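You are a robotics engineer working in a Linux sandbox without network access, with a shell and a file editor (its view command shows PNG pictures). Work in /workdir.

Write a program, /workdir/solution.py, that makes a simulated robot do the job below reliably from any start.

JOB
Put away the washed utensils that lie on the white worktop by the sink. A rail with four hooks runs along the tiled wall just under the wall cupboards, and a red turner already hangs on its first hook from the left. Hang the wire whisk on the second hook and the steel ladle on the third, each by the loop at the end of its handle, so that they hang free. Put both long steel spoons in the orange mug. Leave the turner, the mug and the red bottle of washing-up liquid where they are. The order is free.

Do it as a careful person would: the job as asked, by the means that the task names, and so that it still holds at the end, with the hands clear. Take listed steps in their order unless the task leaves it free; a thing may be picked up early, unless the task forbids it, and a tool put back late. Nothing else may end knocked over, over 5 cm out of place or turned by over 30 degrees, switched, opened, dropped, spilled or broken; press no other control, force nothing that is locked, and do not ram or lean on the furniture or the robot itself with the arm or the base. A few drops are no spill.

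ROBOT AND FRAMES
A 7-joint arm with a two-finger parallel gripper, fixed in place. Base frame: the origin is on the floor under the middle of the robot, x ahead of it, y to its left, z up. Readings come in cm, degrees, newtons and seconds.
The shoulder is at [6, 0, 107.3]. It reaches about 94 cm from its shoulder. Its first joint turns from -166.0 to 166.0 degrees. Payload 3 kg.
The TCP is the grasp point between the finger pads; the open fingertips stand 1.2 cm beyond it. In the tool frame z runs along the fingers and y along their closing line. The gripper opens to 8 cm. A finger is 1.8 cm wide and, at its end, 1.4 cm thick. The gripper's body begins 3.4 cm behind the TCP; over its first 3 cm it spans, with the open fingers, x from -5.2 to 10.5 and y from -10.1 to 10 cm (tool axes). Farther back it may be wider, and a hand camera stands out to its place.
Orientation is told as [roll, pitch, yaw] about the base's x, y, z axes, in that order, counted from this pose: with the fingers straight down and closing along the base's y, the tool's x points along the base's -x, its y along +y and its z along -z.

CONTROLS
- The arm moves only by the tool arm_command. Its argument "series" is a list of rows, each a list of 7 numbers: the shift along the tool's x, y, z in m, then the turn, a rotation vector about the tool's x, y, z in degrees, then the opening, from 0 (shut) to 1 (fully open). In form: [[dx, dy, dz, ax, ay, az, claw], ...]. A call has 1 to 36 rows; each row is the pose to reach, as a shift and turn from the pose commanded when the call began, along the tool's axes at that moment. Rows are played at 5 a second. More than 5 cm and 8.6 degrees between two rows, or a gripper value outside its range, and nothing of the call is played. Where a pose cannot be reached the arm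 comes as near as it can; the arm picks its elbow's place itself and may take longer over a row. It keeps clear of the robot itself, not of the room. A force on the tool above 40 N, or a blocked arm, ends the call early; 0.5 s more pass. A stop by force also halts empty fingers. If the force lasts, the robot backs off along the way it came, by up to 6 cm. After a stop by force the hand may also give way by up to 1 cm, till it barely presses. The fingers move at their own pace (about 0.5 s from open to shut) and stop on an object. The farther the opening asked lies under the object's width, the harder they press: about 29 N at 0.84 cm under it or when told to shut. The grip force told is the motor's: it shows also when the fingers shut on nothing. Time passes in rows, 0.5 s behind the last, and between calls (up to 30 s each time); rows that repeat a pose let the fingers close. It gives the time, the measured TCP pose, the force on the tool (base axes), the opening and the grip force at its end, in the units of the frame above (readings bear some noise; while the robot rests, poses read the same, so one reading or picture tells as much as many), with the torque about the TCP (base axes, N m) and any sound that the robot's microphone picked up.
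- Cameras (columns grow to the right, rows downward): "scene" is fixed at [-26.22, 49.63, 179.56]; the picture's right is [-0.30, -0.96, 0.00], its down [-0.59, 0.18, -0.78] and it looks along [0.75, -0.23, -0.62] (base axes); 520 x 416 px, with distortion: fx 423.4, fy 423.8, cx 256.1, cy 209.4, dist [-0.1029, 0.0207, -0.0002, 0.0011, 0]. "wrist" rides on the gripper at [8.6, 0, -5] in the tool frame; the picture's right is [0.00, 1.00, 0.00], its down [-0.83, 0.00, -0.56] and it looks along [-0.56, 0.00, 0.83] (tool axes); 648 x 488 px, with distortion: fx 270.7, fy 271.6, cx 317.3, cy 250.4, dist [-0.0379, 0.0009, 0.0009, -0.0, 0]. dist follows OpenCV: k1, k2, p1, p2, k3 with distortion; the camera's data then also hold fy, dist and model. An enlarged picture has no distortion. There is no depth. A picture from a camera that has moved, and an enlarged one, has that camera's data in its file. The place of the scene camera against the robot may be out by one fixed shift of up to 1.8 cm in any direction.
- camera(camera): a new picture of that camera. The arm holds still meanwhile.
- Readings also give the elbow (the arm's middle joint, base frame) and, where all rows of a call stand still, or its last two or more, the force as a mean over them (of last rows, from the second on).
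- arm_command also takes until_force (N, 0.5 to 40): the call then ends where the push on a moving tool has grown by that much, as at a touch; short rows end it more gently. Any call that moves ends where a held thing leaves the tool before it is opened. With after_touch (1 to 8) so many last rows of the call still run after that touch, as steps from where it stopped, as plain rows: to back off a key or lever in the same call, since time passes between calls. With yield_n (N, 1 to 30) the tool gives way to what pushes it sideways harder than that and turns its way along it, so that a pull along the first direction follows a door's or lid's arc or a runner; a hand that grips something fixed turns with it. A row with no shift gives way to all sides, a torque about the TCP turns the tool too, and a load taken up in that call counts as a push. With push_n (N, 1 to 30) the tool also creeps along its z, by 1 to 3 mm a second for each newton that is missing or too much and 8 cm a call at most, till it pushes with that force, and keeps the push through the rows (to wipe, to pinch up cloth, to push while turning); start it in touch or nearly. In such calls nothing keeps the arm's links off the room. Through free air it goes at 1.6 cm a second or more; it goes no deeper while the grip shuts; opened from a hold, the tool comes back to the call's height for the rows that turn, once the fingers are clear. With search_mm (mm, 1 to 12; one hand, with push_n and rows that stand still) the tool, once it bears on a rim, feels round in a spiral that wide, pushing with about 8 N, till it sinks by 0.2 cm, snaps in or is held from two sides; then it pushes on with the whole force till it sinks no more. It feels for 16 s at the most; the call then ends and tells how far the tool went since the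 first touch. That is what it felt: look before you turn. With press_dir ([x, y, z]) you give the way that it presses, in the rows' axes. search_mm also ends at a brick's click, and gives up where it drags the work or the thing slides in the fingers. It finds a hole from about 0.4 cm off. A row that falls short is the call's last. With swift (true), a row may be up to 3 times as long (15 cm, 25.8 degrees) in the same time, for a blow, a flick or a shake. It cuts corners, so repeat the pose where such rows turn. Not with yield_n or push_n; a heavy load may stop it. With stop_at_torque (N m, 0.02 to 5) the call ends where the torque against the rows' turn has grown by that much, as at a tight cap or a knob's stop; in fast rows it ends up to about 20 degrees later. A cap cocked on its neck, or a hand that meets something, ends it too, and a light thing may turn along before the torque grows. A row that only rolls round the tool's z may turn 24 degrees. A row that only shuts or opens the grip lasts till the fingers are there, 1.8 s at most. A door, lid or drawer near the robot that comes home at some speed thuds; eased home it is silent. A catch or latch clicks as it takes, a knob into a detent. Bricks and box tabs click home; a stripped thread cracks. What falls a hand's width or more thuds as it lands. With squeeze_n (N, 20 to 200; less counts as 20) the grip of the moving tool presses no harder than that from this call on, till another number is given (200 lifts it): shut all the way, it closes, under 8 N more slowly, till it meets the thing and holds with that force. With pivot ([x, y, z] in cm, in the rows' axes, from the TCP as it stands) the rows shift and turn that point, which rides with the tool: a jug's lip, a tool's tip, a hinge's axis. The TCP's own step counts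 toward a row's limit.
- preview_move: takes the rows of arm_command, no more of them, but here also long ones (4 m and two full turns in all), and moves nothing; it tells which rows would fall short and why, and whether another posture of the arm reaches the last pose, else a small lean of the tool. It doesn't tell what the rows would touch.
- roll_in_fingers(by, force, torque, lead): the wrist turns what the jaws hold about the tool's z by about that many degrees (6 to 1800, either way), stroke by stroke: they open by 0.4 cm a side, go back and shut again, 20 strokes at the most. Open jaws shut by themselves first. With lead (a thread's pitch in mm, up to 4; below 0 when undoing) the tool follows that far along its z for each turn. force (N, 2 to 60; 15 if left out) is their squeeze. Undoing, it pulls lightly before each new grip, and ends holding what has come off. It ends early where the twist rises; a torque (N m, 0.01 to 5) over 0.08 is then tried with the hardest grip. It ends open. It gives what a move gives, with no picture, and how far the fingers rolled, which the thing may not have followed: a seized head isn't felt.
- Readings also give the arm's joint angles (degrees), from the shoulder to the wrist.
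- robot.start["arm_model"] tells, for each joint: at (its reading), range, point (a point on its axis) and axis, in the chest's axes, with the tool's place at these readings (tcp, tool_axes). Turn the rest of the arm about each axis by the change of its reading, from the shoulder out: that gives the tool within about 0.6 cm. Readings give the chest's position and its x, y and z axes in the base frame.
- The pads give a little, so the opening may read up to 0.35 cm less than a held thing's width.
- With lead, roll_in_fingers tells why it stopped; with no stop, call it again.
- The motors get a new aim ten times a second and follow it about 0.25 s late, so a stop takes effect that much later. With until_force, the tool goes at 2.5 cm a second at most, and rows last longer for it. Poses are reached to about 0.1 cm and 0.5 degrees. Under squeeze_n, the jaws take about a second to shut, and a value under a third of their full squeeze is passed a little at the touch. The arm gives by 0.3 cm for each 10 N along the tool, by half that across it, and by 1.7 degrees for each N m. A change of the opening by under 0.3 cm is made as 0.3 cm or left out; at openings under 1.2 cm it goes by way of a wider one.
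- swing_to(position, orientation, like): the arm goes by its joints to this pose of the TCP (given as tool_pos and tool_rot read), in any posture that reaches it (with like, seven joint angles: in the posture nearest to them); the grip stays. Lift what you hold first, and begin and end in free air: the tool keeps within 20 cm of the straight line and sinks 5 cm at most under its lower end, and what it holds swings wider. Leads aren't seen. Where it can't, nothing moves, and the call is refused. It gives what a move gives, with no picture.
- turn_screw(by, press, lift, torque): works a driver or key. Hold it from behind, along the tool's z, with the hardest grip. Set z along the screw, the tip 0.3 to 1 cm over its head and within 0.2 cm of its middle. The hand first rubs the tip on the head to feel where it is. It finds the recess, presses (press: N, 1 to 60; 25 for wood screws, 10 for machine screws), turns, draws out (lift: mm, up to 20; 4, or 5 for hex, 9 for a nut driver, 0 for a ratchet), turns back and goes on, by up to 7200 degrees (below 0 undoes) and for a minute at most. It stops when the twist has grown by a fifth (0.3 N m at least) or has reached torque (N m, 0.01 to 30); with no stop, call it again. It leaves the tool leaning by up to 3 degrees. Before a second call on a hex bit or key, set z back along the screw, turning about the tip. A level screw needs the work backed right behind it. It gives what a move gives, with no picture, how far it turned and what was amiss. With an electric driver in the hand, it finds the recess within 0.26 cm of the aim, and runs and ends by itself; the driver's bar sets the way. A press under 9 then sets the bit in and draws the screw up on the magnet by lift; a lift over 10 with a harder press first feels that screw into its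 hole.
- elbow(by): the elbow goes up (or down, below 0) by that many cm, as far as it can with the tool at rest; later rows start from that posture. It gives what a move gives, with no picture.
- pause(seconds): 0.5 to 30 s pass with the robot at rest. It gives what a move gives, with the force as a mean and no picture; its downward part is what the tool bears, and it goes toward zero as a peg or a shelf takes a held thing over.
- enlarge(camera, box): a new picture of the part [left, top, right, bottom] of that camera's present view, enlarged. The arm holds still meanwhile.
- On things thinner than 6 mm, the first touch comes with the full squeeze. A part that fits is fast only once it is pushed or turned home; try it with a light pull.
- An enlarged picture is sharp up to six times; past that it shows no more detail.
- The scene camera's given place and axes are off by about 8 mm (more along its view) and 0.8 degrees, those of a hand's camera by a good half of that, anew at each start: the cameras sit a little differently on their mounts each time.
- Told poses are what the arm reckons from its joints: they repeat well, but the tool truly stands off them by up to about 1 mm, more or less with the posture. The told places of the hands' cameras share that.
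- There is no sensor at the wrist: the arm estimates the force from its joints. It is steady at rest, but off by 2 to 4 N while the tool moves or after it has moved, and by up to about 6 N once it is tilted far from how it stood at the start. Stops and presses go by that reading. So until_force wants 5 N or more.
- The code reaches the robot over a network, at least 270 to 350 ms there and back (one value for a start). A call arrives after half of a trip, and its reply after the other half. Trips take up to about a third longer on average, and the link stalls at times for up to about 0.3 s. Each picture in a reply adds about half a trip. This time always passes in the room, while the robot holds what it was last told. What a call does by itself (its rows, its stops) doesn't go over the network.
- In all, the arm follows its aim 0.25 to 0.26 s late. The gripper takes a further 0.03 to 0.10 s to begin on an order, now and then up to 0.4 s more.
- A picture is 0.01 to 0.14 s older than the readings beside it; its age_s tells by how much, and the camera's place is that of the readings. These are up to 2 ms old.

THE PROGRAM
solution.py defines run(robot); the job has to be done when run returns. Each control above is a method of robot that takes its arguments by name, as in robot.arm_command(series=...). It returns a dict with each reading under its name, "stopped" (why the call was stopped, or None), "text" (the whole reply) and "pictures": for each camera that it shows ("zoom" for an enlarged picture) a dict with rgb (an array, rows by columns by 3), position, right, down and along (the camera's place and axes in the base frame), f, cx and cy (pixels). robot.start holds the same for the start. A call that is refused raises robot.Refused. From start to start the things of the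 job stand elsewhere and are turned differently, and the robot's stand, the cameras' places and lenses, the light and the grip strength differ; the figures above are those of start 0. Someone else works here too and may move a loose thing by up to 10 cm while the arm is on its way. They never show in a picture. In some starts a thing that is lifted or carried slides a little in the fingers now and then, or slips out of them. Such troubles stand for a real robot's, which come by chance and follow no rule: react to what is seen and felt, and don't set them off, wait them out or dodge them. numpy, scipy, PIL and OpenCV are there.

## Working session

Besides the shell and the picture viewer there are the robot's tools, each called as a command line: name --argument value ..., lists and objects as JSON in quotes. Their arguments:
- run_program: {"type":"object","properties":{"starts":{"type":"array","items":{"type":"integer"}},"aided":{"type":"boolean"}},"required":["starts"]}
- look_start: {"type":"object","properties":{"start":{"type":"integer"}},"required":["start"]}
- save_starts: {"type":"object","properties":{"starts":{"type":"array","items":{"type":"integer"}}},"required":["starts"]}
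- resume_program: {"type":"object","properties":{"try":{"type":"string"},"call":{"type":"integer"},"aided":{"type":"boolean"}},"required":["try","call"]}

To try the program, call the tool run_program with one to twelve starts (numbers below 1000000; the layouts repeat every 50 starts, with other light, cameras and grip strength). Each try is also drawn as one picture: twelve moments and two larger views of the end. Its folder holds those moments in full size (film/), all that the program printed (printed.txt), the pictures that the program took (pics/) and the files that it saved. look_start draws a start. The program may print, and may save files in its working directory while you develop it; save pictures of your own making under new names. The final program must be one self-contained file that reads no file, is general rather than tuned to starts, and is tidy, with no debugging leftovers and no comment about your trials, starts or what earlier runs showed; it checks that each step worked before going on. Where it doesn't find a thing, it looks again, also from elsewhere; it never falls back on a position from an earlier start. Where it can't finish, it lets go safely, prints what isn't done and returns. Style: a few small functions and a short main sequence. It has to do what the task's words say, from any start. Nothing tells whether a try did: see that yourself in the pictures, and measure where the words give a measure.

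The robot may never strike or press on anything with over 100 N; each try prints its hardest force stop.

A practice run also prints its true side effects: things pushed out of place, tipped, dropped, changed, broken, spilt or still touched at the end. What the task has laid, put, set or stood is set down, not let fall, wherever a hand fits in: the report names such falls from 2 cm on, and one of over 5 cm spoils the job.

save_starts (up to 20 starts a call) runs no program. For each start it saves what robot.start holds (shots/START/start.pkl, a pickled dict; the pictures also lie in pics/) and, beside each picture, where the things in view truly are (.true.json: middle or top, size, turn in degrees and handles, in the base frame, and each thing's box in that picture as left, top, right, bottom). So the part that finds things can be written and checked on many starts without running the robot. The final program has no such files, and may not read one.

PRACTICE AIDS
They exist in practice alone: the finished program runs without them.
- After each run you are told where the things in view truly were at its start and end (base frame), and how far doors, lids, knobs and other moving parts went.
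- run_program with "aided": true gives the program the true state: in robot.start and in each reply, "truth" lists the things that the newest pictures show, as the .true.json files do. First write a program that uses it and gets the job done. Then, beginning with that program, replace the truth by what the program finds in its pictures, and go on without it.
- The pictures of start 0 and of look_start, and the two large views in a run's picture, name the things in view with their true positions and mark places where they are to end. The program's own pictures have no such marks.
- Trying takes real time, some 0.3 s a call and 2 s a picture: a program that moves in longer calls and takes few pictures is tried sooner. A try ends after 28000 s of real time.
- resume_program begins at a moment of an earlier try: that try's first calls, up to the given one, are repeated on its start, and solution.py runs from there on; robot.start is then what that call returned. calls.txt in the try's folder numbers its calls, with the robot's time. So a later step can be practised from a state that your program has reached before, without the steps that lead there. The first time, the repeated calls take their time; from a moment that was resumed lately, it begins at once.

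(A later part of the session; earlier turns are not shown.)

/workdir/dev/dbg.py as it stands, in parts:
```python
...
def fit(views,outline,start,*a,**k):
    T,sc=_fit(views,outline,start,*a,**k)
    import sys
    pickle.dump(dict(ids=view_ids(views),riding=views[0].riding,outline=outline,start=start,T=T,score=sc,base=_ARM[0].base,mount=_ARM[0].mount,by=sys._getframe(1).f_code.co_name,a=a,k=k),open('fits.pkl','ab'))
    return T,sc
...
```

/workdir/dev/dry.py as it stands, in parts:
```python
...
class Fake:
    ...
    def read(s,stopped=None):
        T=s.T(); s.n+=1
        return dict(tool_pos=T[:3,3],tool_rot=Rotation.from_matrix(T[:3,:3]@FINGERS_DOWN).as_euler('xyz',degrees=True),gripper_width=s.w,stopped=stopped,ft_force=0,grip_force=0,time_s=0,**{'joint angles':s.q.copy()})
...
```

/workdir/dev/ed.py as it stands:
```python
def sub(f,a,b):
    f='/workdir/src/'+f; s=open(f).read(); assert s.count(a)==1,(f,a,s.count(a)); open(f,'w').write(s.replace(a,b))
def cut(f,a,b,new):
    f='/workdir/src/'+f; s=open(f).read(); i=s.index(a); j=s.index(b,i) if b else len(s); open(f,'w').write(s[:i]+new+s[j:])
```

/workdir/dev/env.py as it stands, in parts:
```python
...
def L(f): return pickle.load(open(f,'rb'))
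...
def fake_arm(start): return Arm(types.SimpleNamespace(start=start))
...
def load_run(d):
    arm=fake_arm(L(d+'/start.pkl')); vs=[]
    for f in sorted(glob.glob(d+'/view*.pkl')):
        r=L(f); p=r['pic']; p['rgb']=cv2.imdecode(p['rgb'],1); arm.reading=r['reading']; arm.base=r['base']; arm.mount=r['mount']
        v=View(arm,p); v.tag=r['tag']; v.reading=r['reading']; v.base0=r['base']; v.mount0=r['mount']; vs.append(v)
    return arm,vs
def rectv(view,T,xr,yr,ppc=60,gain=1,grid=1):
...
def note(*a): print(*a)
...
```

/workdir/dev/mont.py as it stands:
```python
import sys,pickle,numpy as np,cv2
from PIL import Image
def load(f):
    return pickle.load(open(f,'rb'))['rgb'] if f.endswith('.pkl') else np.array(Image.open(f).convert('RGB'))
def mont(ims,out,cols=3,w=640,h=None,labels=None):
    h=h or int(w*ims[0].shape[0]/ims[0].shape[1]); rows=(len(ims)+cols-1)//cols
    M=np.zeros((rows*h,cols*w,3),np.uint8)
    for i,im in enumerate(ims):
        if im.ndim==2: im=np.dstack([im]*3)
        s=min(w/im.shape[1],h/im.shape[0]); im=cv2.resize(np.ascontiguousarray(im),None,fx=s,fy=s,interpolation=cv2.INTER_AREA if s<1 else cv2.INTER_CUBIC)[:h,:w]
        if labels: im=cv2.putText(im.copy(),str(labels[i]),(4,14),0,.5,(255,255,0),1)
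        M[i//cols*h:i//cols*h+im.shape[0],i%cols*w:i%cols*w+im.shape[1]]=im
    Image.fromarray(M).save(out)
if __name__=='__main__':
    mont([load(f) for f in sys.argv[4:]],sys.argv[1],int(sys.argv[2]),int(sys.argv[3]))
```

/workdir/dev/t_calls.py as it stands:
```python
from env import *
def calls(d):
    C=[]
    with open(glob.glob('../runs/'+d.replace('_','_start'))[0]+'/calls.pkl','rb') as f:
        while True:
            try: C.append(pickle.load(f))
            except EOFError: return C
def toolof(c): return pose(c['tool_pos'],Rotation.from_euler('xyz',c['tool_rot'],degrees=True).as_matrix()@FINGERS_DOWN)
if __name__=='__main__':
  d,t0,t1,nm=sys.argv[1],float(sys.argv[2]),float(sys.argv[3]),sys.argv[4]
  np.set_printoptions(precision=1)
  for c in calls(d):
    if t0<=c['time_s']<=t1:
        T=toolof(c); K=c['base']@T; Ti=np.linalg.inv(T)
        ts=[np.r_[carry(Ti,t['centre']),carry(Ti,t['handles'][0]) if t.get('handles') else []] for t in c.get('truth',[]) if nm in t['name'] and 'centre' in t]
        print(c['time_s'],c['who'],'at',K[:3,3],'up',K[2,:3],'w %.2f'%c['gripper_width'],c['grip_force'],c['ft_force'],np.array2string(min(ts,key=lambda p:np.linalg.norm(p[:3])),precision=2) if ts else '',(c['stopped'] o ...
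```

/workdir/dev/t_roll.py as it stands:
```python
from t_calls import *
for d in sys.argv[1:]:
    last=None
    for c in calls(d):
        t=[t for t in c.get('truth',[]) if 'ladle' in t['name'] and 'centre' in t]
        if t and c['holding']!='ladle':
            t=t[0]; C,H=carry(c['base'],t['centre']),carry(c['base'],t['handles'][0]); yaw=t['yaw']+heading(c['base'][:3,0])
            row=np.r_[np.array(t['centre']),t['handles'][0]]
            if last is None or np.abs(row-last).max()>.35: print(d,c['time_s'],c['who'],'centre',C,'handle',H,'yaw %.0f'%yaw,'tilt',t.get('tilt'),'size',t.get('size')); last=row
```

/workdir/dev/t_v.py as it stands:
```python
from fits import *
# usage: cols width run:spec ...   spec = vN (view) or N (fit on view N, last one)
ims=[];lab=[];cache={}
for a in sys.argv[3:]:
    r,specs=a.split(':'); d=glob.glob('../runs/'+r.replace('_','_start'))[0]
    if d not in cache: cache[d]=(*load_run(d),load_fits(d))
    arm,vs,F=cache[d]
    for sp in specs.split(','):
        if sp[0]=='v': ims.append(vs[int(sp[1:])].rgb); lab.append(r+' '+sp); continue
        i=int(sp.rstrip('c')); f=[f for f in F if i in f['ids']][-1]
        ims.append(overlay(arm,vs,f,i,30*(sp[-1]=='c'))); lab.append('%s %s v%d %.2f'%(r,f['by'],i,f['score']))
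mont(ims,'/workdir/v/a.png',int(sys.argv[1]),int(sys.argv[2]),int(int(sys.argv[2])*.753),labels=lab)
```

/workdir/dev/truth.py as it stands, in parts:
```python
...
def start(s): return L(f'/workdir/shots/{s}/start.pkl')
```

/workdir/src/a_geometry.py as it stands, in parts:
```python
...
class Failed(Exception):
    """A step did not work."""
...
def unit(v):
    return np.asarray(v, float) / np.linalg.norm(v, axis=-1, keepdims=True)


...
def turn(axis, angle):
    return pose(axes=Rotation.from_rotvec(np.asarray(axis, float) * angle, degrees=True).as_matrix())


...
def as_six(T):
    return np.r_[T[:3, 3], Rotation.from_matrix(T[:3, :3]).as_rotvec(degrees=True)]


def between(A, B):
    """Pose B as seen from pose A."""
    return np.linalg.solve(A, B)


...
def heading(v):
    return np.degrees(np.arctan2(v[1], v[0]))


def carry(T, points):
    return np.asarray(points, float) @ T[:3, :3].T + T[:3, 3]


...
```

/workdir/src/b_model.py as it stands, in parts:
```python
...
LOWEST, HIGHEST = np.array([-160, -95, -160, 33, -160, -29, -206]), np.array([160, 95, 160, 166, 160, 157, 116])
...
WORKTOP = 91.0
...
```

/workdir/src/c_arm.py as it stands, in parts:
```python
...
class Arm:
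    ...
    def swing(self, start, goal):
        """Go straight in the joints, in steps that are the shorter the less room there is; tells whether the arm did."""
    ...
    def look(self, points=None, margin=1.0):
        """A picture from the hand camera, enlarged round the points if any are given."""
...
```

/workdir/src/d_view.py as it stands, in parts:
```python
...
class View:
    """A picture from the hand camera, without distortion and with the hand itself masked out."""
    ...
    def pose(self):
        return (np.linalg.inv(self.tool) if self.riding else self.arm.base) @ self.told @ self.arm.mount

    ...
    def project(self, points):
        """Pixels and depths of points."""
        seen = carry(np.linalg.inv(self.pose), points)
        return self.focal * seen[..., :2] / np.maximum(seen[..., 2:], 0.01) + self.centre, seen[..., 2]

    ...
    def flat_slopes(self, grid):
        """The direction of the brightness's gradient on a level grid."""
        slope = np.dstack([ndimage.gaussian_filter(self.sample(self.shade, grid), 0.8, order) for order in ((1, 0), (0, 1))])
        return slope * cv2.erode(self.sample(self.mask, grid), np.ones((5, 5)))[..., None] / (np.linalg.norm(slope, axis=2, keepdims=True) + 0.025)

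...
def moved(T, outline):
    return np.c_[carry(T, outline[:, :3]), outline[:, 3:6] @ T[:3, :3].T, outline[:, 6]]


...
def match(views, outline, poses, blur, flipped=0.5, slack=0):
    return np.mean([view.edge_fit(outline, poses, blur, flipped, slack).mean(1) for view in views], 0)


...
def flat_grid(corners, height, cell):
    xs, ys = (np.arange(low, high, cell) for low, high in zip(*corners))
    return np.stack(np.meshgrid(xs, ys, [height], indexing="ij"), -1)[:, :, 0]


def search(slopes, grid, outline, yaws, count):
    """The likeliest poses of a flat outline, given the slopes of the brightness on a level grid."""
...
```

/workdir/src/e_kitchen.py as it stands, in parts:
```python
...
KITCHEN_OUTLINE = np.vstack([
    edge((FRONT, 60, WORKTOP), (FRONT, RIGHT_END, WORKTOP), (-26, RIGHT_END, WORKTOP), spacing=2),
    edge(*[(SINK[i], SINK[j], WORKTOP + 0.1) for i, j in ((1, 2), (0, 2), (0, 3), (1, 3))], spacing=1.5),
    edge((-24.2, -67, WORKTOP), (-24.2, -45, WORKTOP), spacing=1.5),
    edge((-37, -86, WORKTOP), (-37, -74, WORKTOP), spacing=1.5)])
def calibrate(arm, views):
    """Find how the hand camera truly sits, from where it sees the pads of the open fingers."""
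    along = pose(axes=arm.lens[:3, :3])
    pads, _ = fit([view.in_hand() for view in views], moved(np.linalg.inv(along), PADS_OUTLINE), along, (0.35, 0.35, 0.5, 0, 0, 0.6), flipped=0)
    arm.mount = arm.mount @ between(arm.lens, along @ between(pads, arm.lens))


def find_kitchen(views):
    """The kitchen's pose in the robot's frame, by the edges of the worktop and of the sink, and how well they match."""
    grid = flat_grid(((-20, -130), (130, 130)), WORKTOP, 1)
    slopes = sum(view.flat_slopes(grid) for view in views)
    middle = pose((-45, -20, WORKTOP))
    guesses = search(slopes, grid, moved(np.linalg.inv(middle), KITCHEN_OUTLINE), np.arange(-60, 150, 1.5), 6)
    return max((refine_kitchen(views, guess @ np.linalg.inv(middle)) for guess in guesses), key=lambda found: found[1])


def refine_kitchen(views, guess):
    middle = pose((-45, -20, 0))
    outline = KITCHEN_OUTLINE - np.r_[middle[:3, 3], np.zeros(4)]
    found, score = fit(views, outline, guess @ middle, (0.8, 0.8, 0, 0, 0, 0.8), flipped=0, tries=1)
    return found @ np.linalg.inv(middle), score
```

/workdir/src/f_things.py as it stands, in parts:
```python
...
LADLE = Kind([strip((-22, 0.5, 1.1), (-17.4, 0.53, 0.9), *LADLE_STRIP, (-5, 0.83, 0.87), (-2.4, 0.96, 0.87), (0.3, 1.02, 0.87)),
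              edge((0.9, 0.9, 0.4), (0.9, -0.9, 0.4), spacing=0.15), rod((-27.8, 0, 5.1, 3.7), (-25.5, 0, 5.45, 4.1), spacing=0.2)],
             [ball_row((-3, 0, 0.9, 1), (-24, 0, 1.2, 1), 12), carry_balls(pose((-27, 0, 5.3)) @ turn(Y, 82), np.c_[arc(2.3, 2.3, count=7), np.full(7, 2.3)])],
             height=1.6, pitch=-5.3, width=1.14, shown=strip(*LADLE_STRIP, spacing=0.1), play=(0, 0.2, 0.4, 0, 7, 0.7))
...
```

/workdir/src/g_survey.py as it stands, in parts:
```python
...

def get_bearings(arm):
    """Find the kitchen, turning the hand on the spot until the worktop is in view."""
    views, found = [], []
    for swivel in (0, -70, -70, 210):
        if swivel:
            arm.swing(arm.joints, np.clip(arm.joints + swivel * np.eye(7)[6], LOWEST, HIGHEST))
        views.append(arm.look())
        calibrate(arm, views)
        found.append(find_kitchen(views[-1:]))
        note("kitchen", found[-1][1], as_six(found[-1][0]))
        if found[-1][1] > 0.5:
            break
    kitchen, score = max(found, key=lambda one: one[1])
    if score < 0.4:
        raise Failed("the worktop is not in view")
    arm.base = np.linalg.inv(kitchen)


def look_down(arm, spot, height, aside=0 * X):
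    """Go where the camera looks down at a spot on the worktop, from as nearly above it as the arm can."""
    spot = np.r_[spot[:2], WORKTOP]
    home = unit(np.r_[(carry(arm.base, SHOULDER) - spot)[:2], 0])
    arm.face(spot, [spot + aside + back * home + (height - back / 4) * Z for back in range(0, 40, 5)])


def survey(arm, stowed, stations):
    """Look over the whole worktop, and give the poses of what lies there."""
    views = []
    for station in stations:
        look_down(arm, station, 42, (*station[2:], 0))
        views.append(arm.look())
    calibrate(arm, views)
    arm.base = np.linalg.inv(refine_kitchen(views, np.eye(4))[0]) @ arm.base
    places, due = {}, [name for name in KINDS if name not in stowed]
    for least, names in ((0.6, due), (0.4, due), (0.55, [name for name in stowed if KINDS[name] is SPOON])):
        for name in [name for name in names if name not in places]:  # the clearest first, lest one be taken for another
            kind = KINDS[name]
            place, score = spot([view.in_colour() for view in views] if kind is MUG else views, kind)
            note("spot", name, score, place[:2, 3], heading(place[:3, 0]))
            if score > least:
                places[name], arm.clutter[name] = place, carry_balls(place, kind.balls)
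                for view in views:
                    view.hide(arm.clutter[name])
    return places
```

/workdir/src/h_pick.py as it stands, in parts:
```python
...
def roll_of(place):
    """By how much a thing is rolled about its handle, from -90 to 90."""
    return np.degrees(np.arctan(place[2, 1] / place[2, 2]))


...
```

```bash
cd /workdir/dev && python - <<'E'
from ed import *
cut('e_kitchen.py','def find_kitchen','def refine_kitchen','''def find_kitchen(view):
    """The likeliest poses of the kitchen in the robot's frame, by the edges of the worktop and of the sink."""
    grid = flat_grid(((-20, -130), (130, 130)), WORKTOP, 1)
    middle = pose((-45, -20, WORKTOP))
    guesses = search(view.flat_slopes(grid), grid, moved(np.linalg.inv(middle), KITCHEN_OUTLINE), np.arange(-60, 150, 1.5), 6)
    return [refine_kitchen([view], guess @ np.linalg.inv(middle)) for guess in guesses]


''')
sub('e_kitchen.py','''    found, score = fit(views, outline, guess @ middle, (0.8, 0.8, 0, 0, 0, 0.8), flipped=0, tries=1)
    return found @ np.linalg.inv(middle), score
''','''    return fit(views, outline, guess @ middle, (0.8, 0.8, 0, 0, 0, 0.8), flipped=0, tries=1)[0] @ np.linalg.inv(middle)
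''')
sub('g_survey.py','refine_kitchen(views, np.eye(4))[0]','refine_kitchen(views, np.eye(4))')
cut('g_survey.py','def get_bearings','def look_down','''def get_bearings(arm):
    """Find the kitchen, turning the hand on the spot until one pose of it matches far better than any other."""
    views, guesses = [], []
    for swivel in (0, -70, -70, 210):
        if swivel:
            arm.swing(arm.joints, np.clip(arm.joints + swivel * np.eye(7)[6], LOWEST, HIGHEST))
        views.append(arm.look())
        calibrate(arm, views)
        guesses += find_kitchen(views[-1])
        scores = len(views) * match(views, KITCHEN_OUTLINE, np.array(guesses), 1.1, 0, 2)
        kitchen = guesses[scores.argmax()]
        rivals = [score for guess, score in zip(guesses, scores) if np.linalg.norm(guess - kitchen) > 8]
        note("kitchen", scores.max(), max([0.3, *rivals]), as_six(kitchen))
        if scores.max() > max([0.3, *rivals]) + 0.2:
            break
    if scores.max() < 0.5:
        raise Failed("the worktop is not in view")
    arm.base = np.linalg.inv(kitchen)


''')
E
cat > t_k4.py <<'E'
from env import *
def go(tag,arm,vs,Kt):
    guesses=[]
    for n in range(1,len(vs)+1):
        views=vs[:n]; calibrate(arm,views); guesses+=find_kitchen(views[-1])
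        scores = len(views) * match(views, KITCHEN_OUTLINE, np.array(guesses), 1.1, 0, 2)
        kitchen = guesses[scores.argmax()]
        r=max([0.3]+[score for guess, score in zip(guesses, scores) if np.linalg.norm(guess - kitchen) > 8])
        print(tag,n,'%.2f %.2f'%(scores.max(),r),'lead %.2f'%(scores.max()-r),as_six(between(Kt,kitchen))[[0,1,5]],flush=True)
SC=L('scenes.pkl')
if sys.argv[1]=='a':
  for s in range(40):
    arm=fake_arm(L(f'/workdir/shots/{s}/start.pkl')); go(s,arm,[View(arm,arm.reading['pictures']['wrist'])],np.linalg.inv(SC[s][0]))
else:
  for d in sorted(glob.glob('../runs/03[12]*')):
    arm,vs=load_run(d); s=int(d.split('start')[1])%50
    Kt=np.linalg.inv(vs[-1].base0) if s!=3 else np.linalg.inv(SC[s][0])
    arm.mount=np.eye(4); arm.base=np.eye(4)
    go(d[-11:],arm,[v for v in vs if v.tag=='get_bearings'],Kt)
E
export OMP_NUM_THREADS=1 OPENBLAS_NUM_THREADS=1; python t_k4.py a > /tmp/ka.txt & python t_k4.py b; wait; cat /tmp/ka.txt
```

```text
031_start55 1 0.71 0.47 lead 0.24 [-0.4  -0.49 -0.17]
031_start64 1 0.69 0.43 lead 0.26 [-0.56  0.24 -0.07]
031_start68 1 0.55 0.37 lead 0.18 [-0.06 -0.49 -0.3 ]
031_start68 2 1.27 0.64 lead 0.63 [-0.06 -0.49 -0.3 ]
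031_start68 3 1.70 1.02 lead 0.68 [ 1.06 -0.3  -0.27]
031_start68 4 2.03 1.26 lead 0.77 [-0.06 -0.49 -0.3 ]
031_start72 1 0.78 0.52 lead 0.26 [-0.56  0.28  0.04]
031_start73 1 0.75 0.48 lead 0.27 [-0.21  0.33  0.13]
031_start76 1 0.76 0.50 lead 0.27 [-0.24  0.06  0.01]
032_start51 1 0.66 0.34 lead 0.32 [-0.45 -0.05  0.06]
032_start53 1 0.69 0.42 lead 0.28 [-0.21  0.33  0.31]
032_start53 2 1.16 0.63 lead 0.53 [-0.25  0.34 -0.42]
032_start53 3 1.55 1.00 lead 0.55 [-0.25  0.34 -0.42]
032_start54 1 0.58 0.47 lead 0.11 [0.11 0.21 0.19]
032_start56 1 0.56 0.48 lead 0.08 [-0.11  0.46  0.23]
032_start57 1 0.56 0.40 lead 0.16 [ 0.02 -0.81 -0.29]
032_start57 2 1.26 0.64 lead 0.62 [ 0.02 -0.81 -0.29]
032_start58 1 0.86 0.53 lead 0.33 [-0.98 -0.1  -0.23]
032_start59 1 0.61 0.47 lead 0.13 [-0.37  0.24 -0.08]
032_start60 1 0.56 0.51 lead 0.05 [ -15.85 -138.71   -0.29]
032_start60 2 1.44 0.74 lead 0.70 [-0.45 -0.9  -0.06]
0 1 0.54 0.42 lead 0.12 [-0.19  0.39  0.33]
1 1 0.76 0.57 lead 0.19 [-0.33 -0.01 -0.21]
2 1 0.79 0.42 lead 0.37 [-0.3   0.37  0.08]
3 1 0.89 0.47 lead 0.42 [-0.29 -0.   -0.09]
4 1 0.65 0.54 lead 0.11 [ 0.09 -0.32 -0.1 ]
5 1 0.51 0.41 lead 0.09 [-0.82 -0.81  0.36]
6 1 0.75 0.40 lead 0.35 [-0.43  0.38 -0.07]
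7 1 0.54 0.38 lead 0.17 [ 0.12 -0.18 -0.07]
8 1 0.66 0.43 lead 0.22 [ 0.66  0.6  -0.55]
9 1 0.49 0.39 lead 0.10 [-0.22  0.37  0.22]
10 1 0.62 0.43 lead 0.19 [-0.12  0.64 -0.18]
11 1 0.60 0.54 lead 0.06 [-0.15  0.17 -0.22]
12 1 0.57 0.33 lead 0.24 [-0.22 -0.08 -0.17]
13 1 0.61 0.38 lead 0.23 [ 0.27 -0.59 -0.67]
14 1 0.59 0.53 lead 0.06 [-0.12  0.15 -0.01]
15 1 0.58 0.32 lead 0.26 [-0.33  0.38  0.02]
16 1 0.72 0.48 lead 0.24 [-0.86  1.    0.38]
17 1 0.60 0.41 lead 0.19 [-0.53  0.42  0.07]
18 1 0.62 0.38 lead 0.24 [-0.05 -0.25 -0.58]
19 1 0.83 0.58 lead 0.24 [ 0.02 -0.37 -0.17]
20 1 0.88 0.45 lead 0.44 [-0.32  0.55  0.04]
21 1 0.76 0.48 lead 0.28 [-0.84  0.68  0.  ]
22 1 0.77 0.47 lead 0.30 [-0.12  0.21  0.02]
23 1 0.72 0.49 lead 0.23 [-0.03  0.19 -0.17]
24 1 0.27 0.30 lead -0.03 [ -57.47 -139.28  -90.23]
25 1 0.77 0.41 lead 0.36 [ 0.44 -0.35 -0.34]
26 1 0.90 0.60 lead 0.31 [-0.18  0.72  0.24]
27 1 0.79 0.58 lead 0.20 [-0.47  0.04 -0.66]
28 1 0.84 0.41 lead 0.42 [-0.1   0.53  0.21]
29 1 0.88 0.60 lead 0.29 [-0.54 -0.43  0.43]
30 1 0.68 0.47 lead 0.21 [-0.52  0.32  0.37]
31 1 0.56 0.42 lead 0.14 [-0.17 -0.01 -0.51]
32 1 0.78 0.50 lead 0.28 [-0.27  0.19 -0.12]
33 1 0.78 0.60 lead 0.18 [-0.47  0.28 -0.21]
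34 1 0.57 0.52 lead 0.05 [-0.01 -0.18 -0.14]
35 1 0.74 0.46 lead 0.28 [-0.21  0.8   0.45]
36 1 0.70 0.45 lead 0.26 [-0.46  0.53 -0.06]
37 1 0.68 0.40 lead 0.28 [-0.3   0.58  0.18]
38 1 0.75 0.44 lead 0.31 [-0.19  0.3  -0.08]
39 1 0.78 0.51 lead 0.26 [-0.21  0.34  0.07]
```

```bash
cd /workdir/dev && python t_roll.py 032_54 032_56 | cut -c1-150; python t_calls.py 032_56 255 290 ladle | cut -c1-170; grep -n "" ../runs/032_start56/log.txt | sed -n 1,45p | cut -c1-140
```

```text
032_54 3.5 free_hand centre [-36.52 -24.15  95.4 ] handle [-30.94 -24.23  92.7 ] yaw -180 tilt 0 size [30.9, 8.2, 8.7]
032_54 248.5 close_on centre [-36.63 -24.42  95.4 ] handle [-30.97 -24.55  92.7 ] yaw -181 tilt 0 size [30.9, 8.2, 8.7]
032_54 268.4 free_hand centre [-28.39 -13.44  95.  ] handle [-34.04 -14.16  92.7 ] yaw 21 tilt 28 size [30.9, 8.2, 8.7]
032_54 412.0 close_on centre [-28.3  -13.96  95.  ] handle [-34.1  -14.12  92.7 ] yaw 16 tilt 31 size [30.9, 8.2, 8.7]
032_54 428.4 lay_down centre [-33.44 -22.11  94.5 ] handle [-38.68 -19.43  92.8 ] yaw -6 tilt 52 size [30.9, 8.2, 8.7]
032_54 540.3 close_on centre [-33.1  -23.28  94.5 ] handle [-38.54 -20.66  92.8 ] yaw -4 tilt 56 size [30.9, 8.2, 8.7]
032_54 835.5 close_on centre [-33.6  -23.62  94.1 ] handle [-38.69 -20.22  93.1 ] yaw -8 tilt 78 size [30.9, 8.2, 8.7]
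032_54 841.5 free_hand centre [-33.32 -22.48  94.5 ] handle [-38.62 -19.87  92.8 ] yaw -5 tilt 52 size [30.9, 8.2, 8.7]
032_54 960.2 close_on centre [-33.05 -23.55  94.5 ] handle [-38.49 -21.07  92.8 ] yaw -3 tilt 55 size [30.9, 8.2, 8.7]
032_54 1159.2 close_on centre [-33.03 -24.14  94.5 ] handle [-38.55 -21.88  92.8 ] yaw -0 tilt 55 size [30.9, 8.2, 8.7]
032_54 1185.8 lay_down centre [-36.35 -22.23  93.7 ] handle [-30.84 -25.2   93.1 ] yaw -183 tilt 89 size [30.9, 8.2, 8.7]
032_56 3.3 free_hand centre [-36.15 -24.4   95.4 ] handle [-30.64 -24.57  92.7 ] yaw -180 tilt 0 size [30.9, 8.2, 8.7]
032_56 273.5 close_on centre [-35.96 -22.65  94.9 ] handle [-30.52 -24.56  92.7 ] yaw -184 tilt 32 size [30.9, 8.2, 8.7]
032_56 410.4 lay_down centre [-35.18 -22.44  93.7 ] handle [-29.74 -25.34  93.1 ] yaw -184 tilt 89 size [30.9, 8.2, 8.7]
255.5 close_on at [-21.  -16.9 106.2] up [ 0.  -0.2 -1. ] w 7.99 0.1 [1.8, -1.4, -1.9] [13.75 11.16  9.27 10.91  6.96 12.73] 
257.4 close_on at [-22.2 -17.  105.9] up [ 0.1 -0.2 -1. ] w 7.99 0.0 [1.0, -1.0, -1.4] [ 5.74 15.67  8.81  5.51 10.68 12.38] 
258.8 close_on at [-22.8 -17.2 105.7] up [ 0.2 -0.1 -1. ] w 7.99 0.0 [1.4, -0.8, -1.9] [ 1.15 16.17  8.39  2.31 11.38 12.07] 
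260.2 close_on at [-23.5 -17.4 105.5] up [ 0.2 -0.1 -1. ] w 7.99 0.2 [1.0, -1.0, 0.8] [-3.17 15.26  8.11 -0.8  11.01 11.85] 
261.7 close_on at [-24.1 -17.6 105.4] up [ 0.2 -0.  -1. ] w 7.99 0.0 [1.3, -1.2, -0.3] [-6.83 13.43  7.92 -3.43 10.01 11.71] 
263.1 close_on at [-24.7 -17.8 105.2] up [ 0.3  0.  -1. ] w 7.99 0.1 [1.3, -0.7, -0.6] [-9.92 10.55  7.7  -5.76  8.2  11.56] 
264.7 close_on at [-25.3 -18.  105. ] up [ 0.3  0.1 -1. ] w 7.99 0.1 [1.0, -1.5, -1.1] [-11.9    7.17   7.38  -7.34   6.03  11.33] 
266.1 close_on at [-26.  -18.3 104.8] up [ 0.2  0.2 -1. ] w 7.99 0.0 [1.0, -0.7, -1.6] [-12.75   3.46   7.2   -8.11   3.59  11.21] 
268.6 close_on at [-25.5 -19.6  96.8] up [ 0.2  0.2 -1. ] w 3.86 0.0 [1.1, -1.1, -0.5] [-11.07   3.72  -0.66  -6.38   3.67   3.3 ] 
270.3 close_on at [-25.5 -19.6  96.8] up [ 0.2  0.2 -1. ] w 3.86 0.0 [0.9, -1.4, -0.8] [-11.09   3.61  -0.67  -6.41   3.61   3.31] 
273.5 close_on at [-24.6 -20.2  92.9] up [ 0.2  0.2 -1. ] w 3.86 0.1 [1.2, -0.4, -1.2] [-10.77   2.18  -4.33  -6.19   4.    -0.61] 
275.1 close_on at [-24.6 -20.1  93. ] up [ 0.2  0.2 -1. ] w 2.02 30.7 [0.3, -0.3, -1.4] [-10.78   2.39  -4.4   -6.21   4.05  -0.6 ] 
276.6 pick at [-24.6 -20.1  95. ] up [ 0.2  0.2 -1. ] w 2.02 30.9 [0.8, -1.1, -2.7] [-11.22   2.05  -2.48  -6.65   3.71   1.32] 
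278.6 pick at [-24.6 -20.1 106. ] up [ 0.2  0.2 -1. ] w 2.02 30.9 [1.0, -0.4, -3.0] [-13.84   0.38   8.1   -9.27   2.05  11.9 ] 
281.7 thread_whisk at [-23.9 -19.5 107. ] up [ 0.2  0.3 -0.9] w 2.02 30.8 [1.1, 0.2, -2.8] [-14.18  -3.52   9.3   -9.8   -1.64  13.21] 
283.1 thread_whisk at [-22.6 -19.8 108.6] up [ 0.1  0.5 -0.8] w 2.02 31.1 [1.1, 0.4, -2.0] [-14.23  -9.     9.44 -10.07  -7.19  13.62] 
284.5 thread_whisk at [-20.7 -20.2 111.3] up [-0.   0.7 -0.7] w 2.02 31.2 [0.1, -0.5, -3.7] [-14.08 -15.51   8.14 -10.1  -14.12  12.65] 
285.9 thread_whisk at [-18.2 -20.1 115.2] up [-0.1  0.9 -0.5] w 2.02 30.9 [0.5, -0.6, -3.3] [-14.38 -22.42   4.59 -10.52 -21.9    9.37] 
287.7 thread_whisk at [-13.1 -16.3 126.2] up [-0.2  1.   0. ] w 2.02 30.9 [-0.5, -3.1, -2.1] [-17.01 -33.89  -9.95 -13.41 -35.84  -5.33] 
289.6 thread_whisk at [-11.7 -12.  132.8] up [-0.1  0.9  0.3] w 2.02 30.8 [0.2, -3.9, -2.8] [-19.85 -36.5  -20.2  -16.48 -39.81 -16.23] 
1:[0/4] kitchen 0.53 [46.3  68.36  0.    0.    0.   45.28]
2:[31/66] spot mug 0.93 [-50.3  -72.19] 97.41
3:[31/73] spot ladle 0.65 [-22.46 -24.28] 0.56
4:[31/80] spot first spoon 0.80 [-27.81 -32.98] 76.08
5:[31/86] spot second spoon 0.74 [-39.7  -40.51] 28.07
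6:[31/98] spot whisk 0.62 [-22.49 -12.6 ] 1.66
7:[93/194] hook whisk 0.83 [  0.08  -0.4  142.31] [5, 6]
8:[105/213] close whisk 0.85 [ 0.03 -0.29  0.    0.08  0.   -1.1 ] 7
9:[113/227] close whisk 0.63 [-0.03 -0.18 -0.   -0.04  0.    0.62] 9
10:[113/231] loop 0.61 [-22.48 -12.99  92.3 ] 17.67 [8, 10]
11:[130/257] close whisk 0.81 [ -0.19  -0.21  -0.28 -17.57  -0.18  -1.39] 11
12:[132/263] close whisk 0.05 [  0.22   0.12  -0.02 -17.7    0.06   0.38] 12
13:[132/263] FAILED the whisk is no longer where it was seen
14:[153/312] spot mug 0.71 [-50.25 -72.03] 98.61
15:[153/318] spot ladle 0.56 [-22.82 -24.15] 0.32
16:[153/323] spot first spoon 0.85 [-27.64 -32.89] 75.50
17:[153/328] spot second spoon 0.77 [-39.7  -40.55] 27.75
18:[153/335] spot whisk 0.43 [-16.27 -19.99] 1.80
19:[153/341] spot ladle 0.62 [-22.78 -24.26] 0.26
20:[153/346] spot whisk 0.41 [-16.32 -19.33] 3.68
21:[220/443] hook whisk 0.92 [  0.07  -0.22 142.35] [18, 19]
22:[233/462] close whisk 0.83 [-0.15 -0.22 -0.01  0.06  0.   -0.89] 20
23:[245/484] close whisk 0.64 [-0.04  0.02 -0.   -0.01 -0.    0.1 ] 22
24:[245/487] loop 0.53 [-16.47 -19.6   92.25] 17.90 [21, 23]
25:[266/520] close whisk 0.77 [ -0.1   -0.43  -0.15 -17.77   0.05  -1.86] 24
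26:[269/525] close whisk 0.69 [ -0.01   0.12  -0.04 -17.93   0.05   0.34] 25
27:[274/533] down [-0.03  0.    0.   -0.03 -0.06 -0.12] [1.2, -0.4, -1.2] None
28:[275/536] grip 2.02 30.70
29:[277/540]    TRUE in hand pick [-5.41  0.21 -1.97  2.09 -0.06  1.09] 
30:[279/547] held whisk 0.77 [ 0.    0.01 -0.   -0.    0.   -0.8 ] 2.02 26
31:[279/547] bar 0.02 0.76
32:[279/548] plan 16 [array([-96., -30.,  18.]), array([-69., -78.,   8.])] [  73.59    5.88   -4.44  106.56 -132.29   85.07 -155.46]
33:[292/579] held whisk 0.79 [ 0.   -0.    0.    0.    0.    0.16] 2.02 27
34:[292/579] bar -0.04 0.46
35:[298/598] hook again 0.69 [-0.02 -0.07  0.03] [28, 29, 30]
36:[298/602] held whisk 1.16 [-0.    0.02 -0.    0.    0.    0.7 ] 2.02 31
37:[298/602] bar 0.02 0.47
38:[304/611] lowered 0 [-1.4  -0.04  0.98] [-0.3, -3.4, -2.2] None
39:[306/615] tug [-1.52 -0.05  0.99] [0.2, -1.0, -1.5] stopped in row 5: the force on the tool changed by as much as was asked; the commande
40:[311/625] swung [-0.9, -1.8, -2.9] None
41:[315/634]    TRUE in hand hang [-3.28 -4.86 -4.34  2.97 -2.34  0.11] [ 2.13 -5.06 -2.37  0.88 -2.28 -0.98]
42:[323/651] hangs whisk 0.69 32
43:[360/711] hook ladle 0.71 [  0.1  -10.26 142.38] [33, 34]
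44:[386/753] close ladle 0.57 [-0.01 -0.43  0.   -0.12  0.   -1.31] 35
45:[386/753] end 0.01 1.00
```

```bash
cd /workdir/dev && python - <<'E'
from env import *
for r in ('032_start54','032_start56'):
    arm,vs=load_run('../runs/'+r)
    print(r,' '.join('%d:%s@%d'%(i,v.tag[:9],v.reading['time_s']) for i,v in enumerate(vs) if v.tag in('survey','look_closely')))
E
python t_v.py 4 480 032_54:v35,v36,v44,v45 032_56:v35,v44,v71,v81
```

```text
032_start54 1:survey@10 2:survey@13 3:survey@17 4:survey@20 7:look_clos@110 9:look_clos@118 11:look_clos@137 12:look_clos@140 22:look_clos@238 23:look_clos@241 28:survey@312 29:survey@314 30:survey@318 31:survey@321 32:survey@325 35:look_clos@402 36:look_clos@405 38:survey@442 39:survey@446 40:survey@450 41:survey@453 44:look_clos@530 45:look_clos@533 47:survey@566 48:survey@569 49:survey@573 50:survey@576 51:survey@579 52:look_clos@616 53:look_clos@618 56:look_clos@651 58:look_clos@701 59:look_clos@703 62:look_clos@740 66:look_clos@825 67:look_clos@828 69:survey@856 70:survey@862 71:survey@865 72:survey@868 76:look_clos@950 77:look_clos@953 79:survey@987 80:survey@989 81:survey@992 82:survey@994 83:survey@998 86:survey@1064 87:survey@1068 88:survey@1071 89:survey@1076 93:look_clos@1149 94:look_clos@1152 96:survey@1205 97:survey@1207 98:survey@1211 99:survey@1213 100:survey@1220 103:survey@1278 104:survey@1280 105:survey@1283 106:survey@1287 109:survey@1330 110:survey@1332 111:survey@1335 112:survey@1337 113:survey@1341 116:survey@1400 117:survey@1402 118:survey@1405 119:survey@1409 122:survey@1454 123:survey@1457 124:survey@1459 125:survey@1462 126:survey@1466
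032_start56 1:survey@17 2:survey@23 3:survey@27 4:survey@31 7:look_clos@104 9:look_clos@113 11:look_clos@130 12:look_clos@132 13:survey@142 14:survey@144 15:survey@147 16:survey@151 17:survey@153 20:look_clos@232 22:look_clos@245 24:look_clos@266 25:look_clos@268 35:look_clos@385 36:look_clos@388 38:survey@424 39:survey@428 40:survey@432 41:survey@438 44:look_clos@518 46:survey@546 47:survey@550 48:survey@553 49:survey@556 50:survey@558 51:look_clos@601 52:look_clos@603 55:look_clos@638 57:look_clos@687 58:look_clos@690 61:look_clos@728 64:survey@772 65:survey@776 66:survey@780 67:survey@783 71:look_clos@866 73:survey@886 74:survey@889 75:survey@892 76:survey@895 77:survey@898 81:look_clos@995 83:survey@1017 84:survey@1021 85:survey@1025 86:survey@1029 89:survey@1069 90:survey@1071 91:survey@1075 92:survey@1078 93:survey@1080 96:survey@1137 97:survey@1140 98:survey@1144 99:survey@1148 102:survey@1198 103:survey@1200 104:survey@1204 105:survey@1207 106:survey@1209 109:survey@1260 110:survey@1264 111:survey@1268 112:survey@1272 115:survey@1322 116:survey@1324 117:survey@1328 118:survey@1331 119:survey@1335
```

View /workdir/v/a.png

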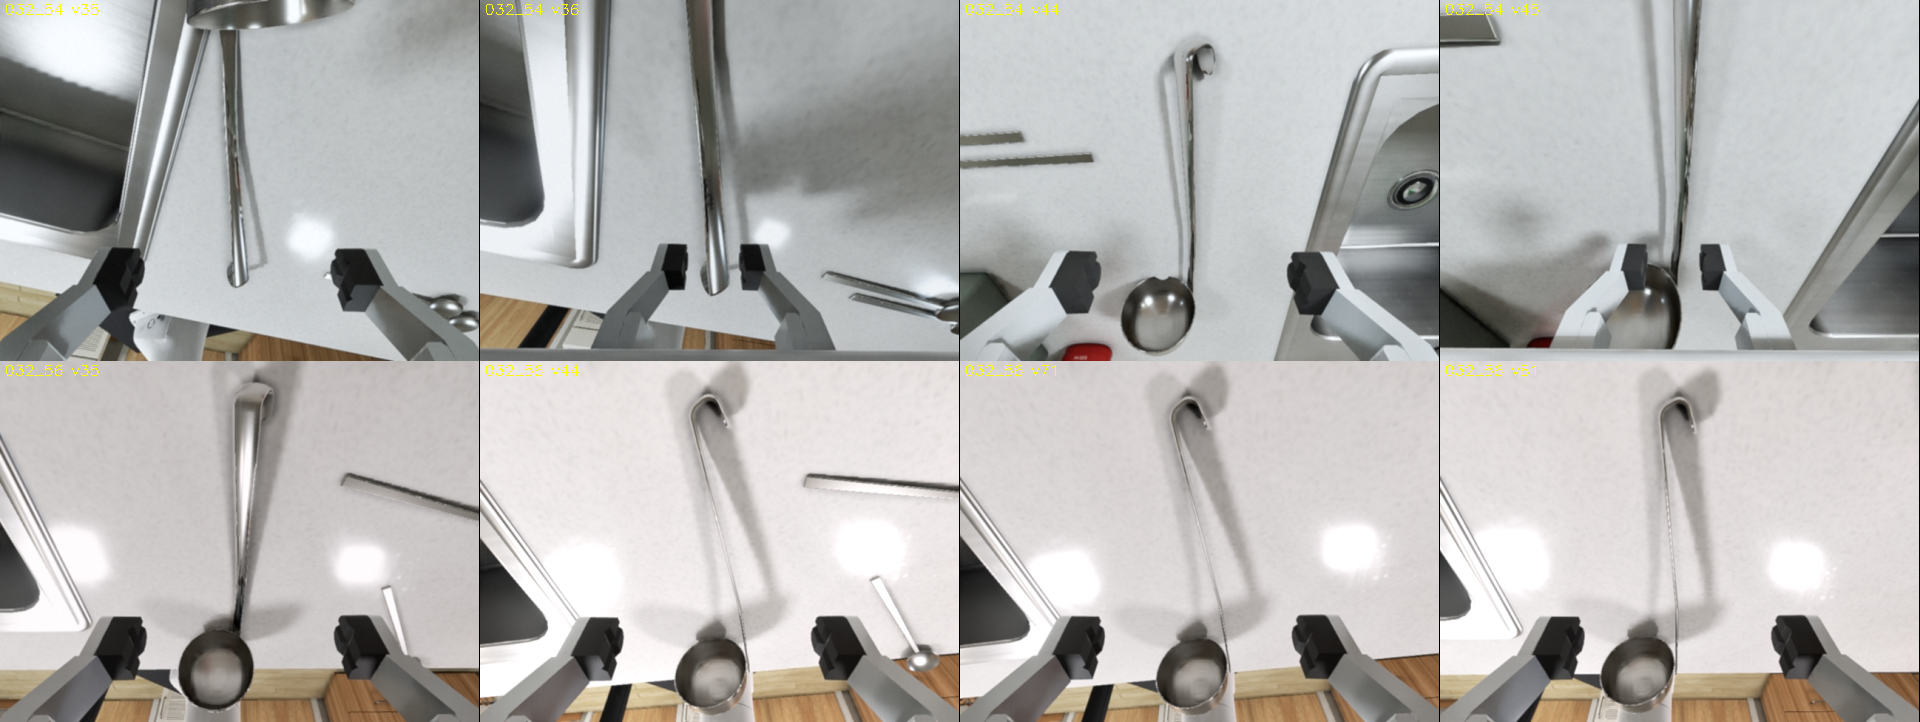

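```bash
cd /workdir/dev && cat > ladset.py <<'E'
"""true ladle poses for survey sets"""
from env import *
def true_ladle(v):
    t=[t for t in v.reading.get('truth',[]) if 'ladle' in t['name'] and 'centre' in t]
    if not t: return None
    t=t[0]; C,H=carry(v.base0,t['centre']),carry(v.base0,t['handles'][0]); yaw=t['yaw']+heading(v.base0[:3,0])+180
    if C[2]<92 or C[2]>97: return None
    side=-np.sign(turn(Z,yaw)[:3,1]@(C-H)); rho=side*t['tilt']
    p=np.interp(abs(rho),(0,30,54,78,89),(-5.3,-4.3,-1.3,3.7,5.8))
    R=turn(Z,yaw)@turn(Y,p)@turn(X,rho)
    o=(C-carry(R,(-14.35,0,4.02))+H-carry(R,(-9,0,.88)))/2
    return pose(o)@R
def sets(d):
    arm,vs=load_run(d); out=[]; cur=[]
    for i,v in enumerate(vs+[None]):
        if v is not None and v.tag=='survey': v.i=i; cur.append(v)
        elif cur:
            nxt=v if v is not None else cur[-1]
            T=[true_ladle(types.SimpleNamespace(reading=u.reading,base0=nxt.base0)) for u in cur]; T=[t for t in T if t is not None]
            out.append((cur,nxt.base0,nxt.mount0,T[-1] if T else None)); cur=[]
    return arm,vs,out
if __name__=='__main__':
    ims=[];lab=[]
    for r,ks in (('032_start54',(1,2,6)),('032_start56',(2,))):
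        arm,vs,S=sets('../runs/'+r)
        for k in ks:
            views,arm.base,arm.mount,T=S[k]; print(r,k,as_six(T),roll_of(T))
            for v in views[:4]:
                p=v.project(carry(T,[(-15,0,2)]))[0][0].astype(int); p=np.clip(p,(120,90),(528,398))
                im=cv2.resize(v.rgb,None,fx=2,fy=2,interpolation=cv2.INTER_CUBIC)
                o=LADLE.outline; P=carry(T,o[:,:3]); t=o[:,3:6]@T[:3,:3].T; P=P+unit(np.cross(t,P-v.pose[:3,3]))*o[:,6:]
                for q in v.project(P)[0][::4]: cv2.circle(im,tuple((2*q+.5).astype(int)),1,(0,255,0),-1)
                ims.append(im[2*p[1]-180:2*p[1]+180,2*p[0]-240:2*p[0]+240]); lab.append('%s v%d'%(r[-2:],v.i))
    mont(ims,'/workdir/v/a.png',4,480,360,labels=lab)
E
python ladset.py
```

```text
032_start54 1 [ -42.56  -16.94   92.58  -13.14   37.61 -155.56] -28.0
032_start54 2 [-47.29 -17.92  92.46  -1.94 -76.32 156.19] -52.0
032_start54 6 [-47.5  -19.82  92.46   0.8  -77.86 159.53] -52.0
032_start56 2 [-21.07 -27.26  92.18 -88.67   7.75   1.28] -89.00000000000001
```

View /workdir/v/a.png

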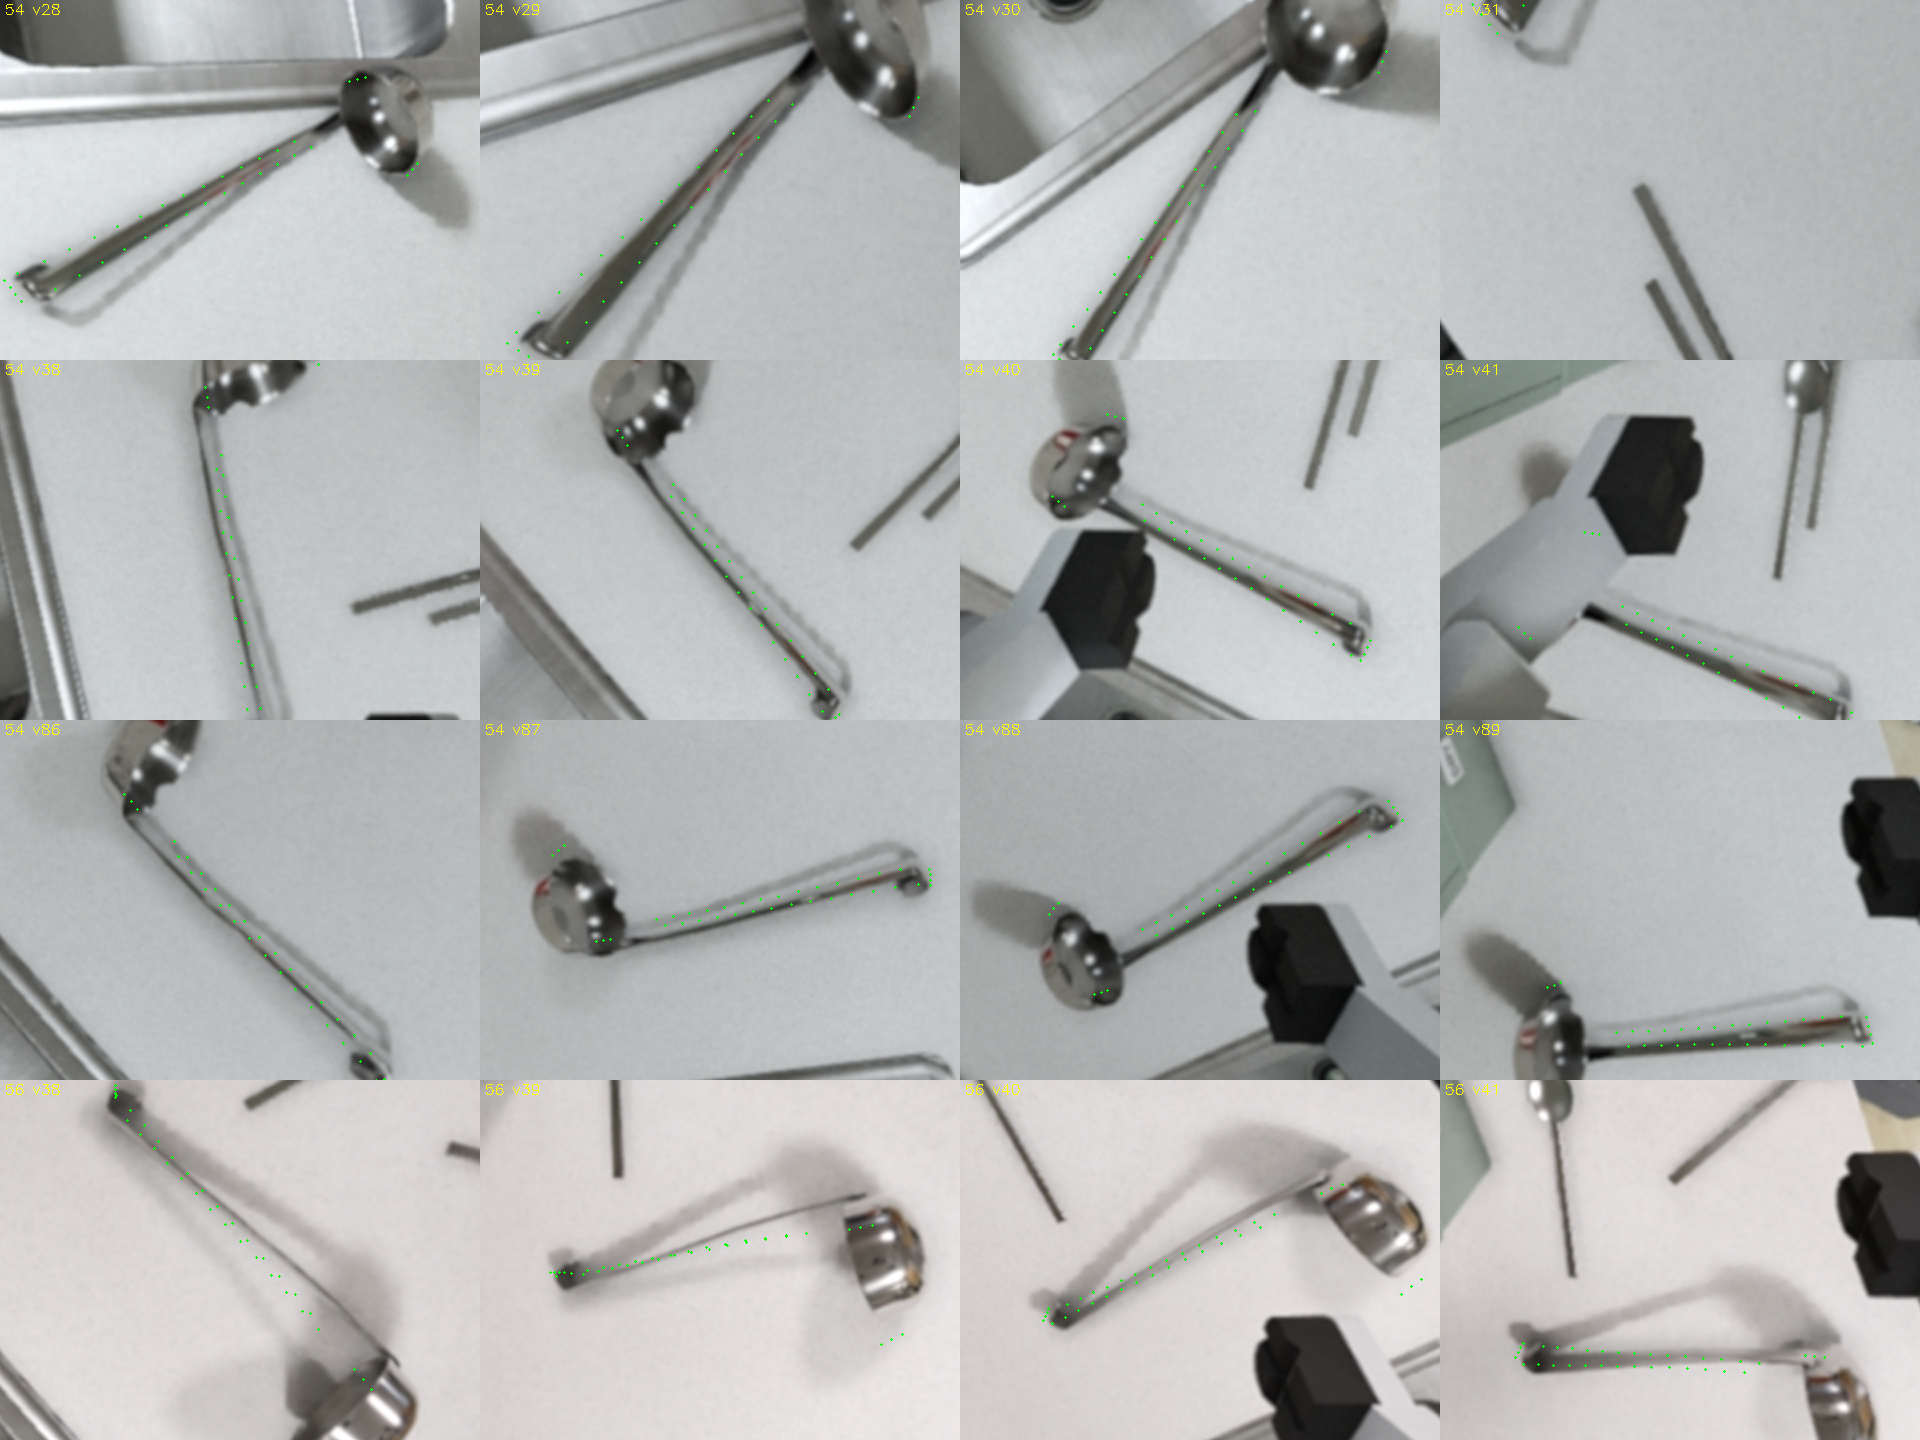

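```bash
cd /workdir/dev && python - <<'E'
s=open('ladset.py').read()
s=s.replace("""    p=np.interp(abs(rho),(0,30,54,78,89),(-5.3,-4.3,-1.3,3.7,5.8))
    R=turn(Z,yaw)@turn(Y,p)@turn(X,rho)
""","""    p=np.interp(abs(rho),(0,30,54,78,89),(0,.3,1.8,4.8,5.8))
    R=turn(Z,yaw)@turn(Y,p)@turn(X,rho)@turn(Y,-5.3)
""")
open('ladset.py','w').write(s)
E
cat > t_prof.py <<'E'
from ladset import *
arm,vs,S=sets('../runs/032_start56')
ims=[]
for i in (44,71,39,40):
    v=vs[i]; arm.base,arm.mount=vs[44].base0,vs[44].mount0
    if i==71: arm.base,arm.mount=v.base0,v.mount0
    T=true_ladle(types.SimpleNamespace(reading=v.reading,base0=arm.base)); print(as_six(T), between(T,v.pose)[:3,3])
    im=rectv(v,T@turn(X,90),(-32,3),(-3,11),ppc=26,grid=2)
    ims.append(im)
cv2.imwrite('/workdir/v/a.png',np.vstack([np.hstack(ims[:2]),np.hstack(ims[2:])])[...,::-1])
E
python t_prof.py
```

```text
[-20.82 -26.19  92.18 -88.45   3.55   5.37] [ -0.75 -17.9   -0.23]
[-20.81 -26.15  92.18 -88.45   3.45   5.47] [ -0.74 -17.96  -0.36]
[-20.82 -26.19  92.18 -88.45   3.55   5.37] [-33.15 -37.57   6.72]
[-20.82 -26.19  92.18 -88.45   3.55   5.37] [-33.73 -38.08 -17.34]
```

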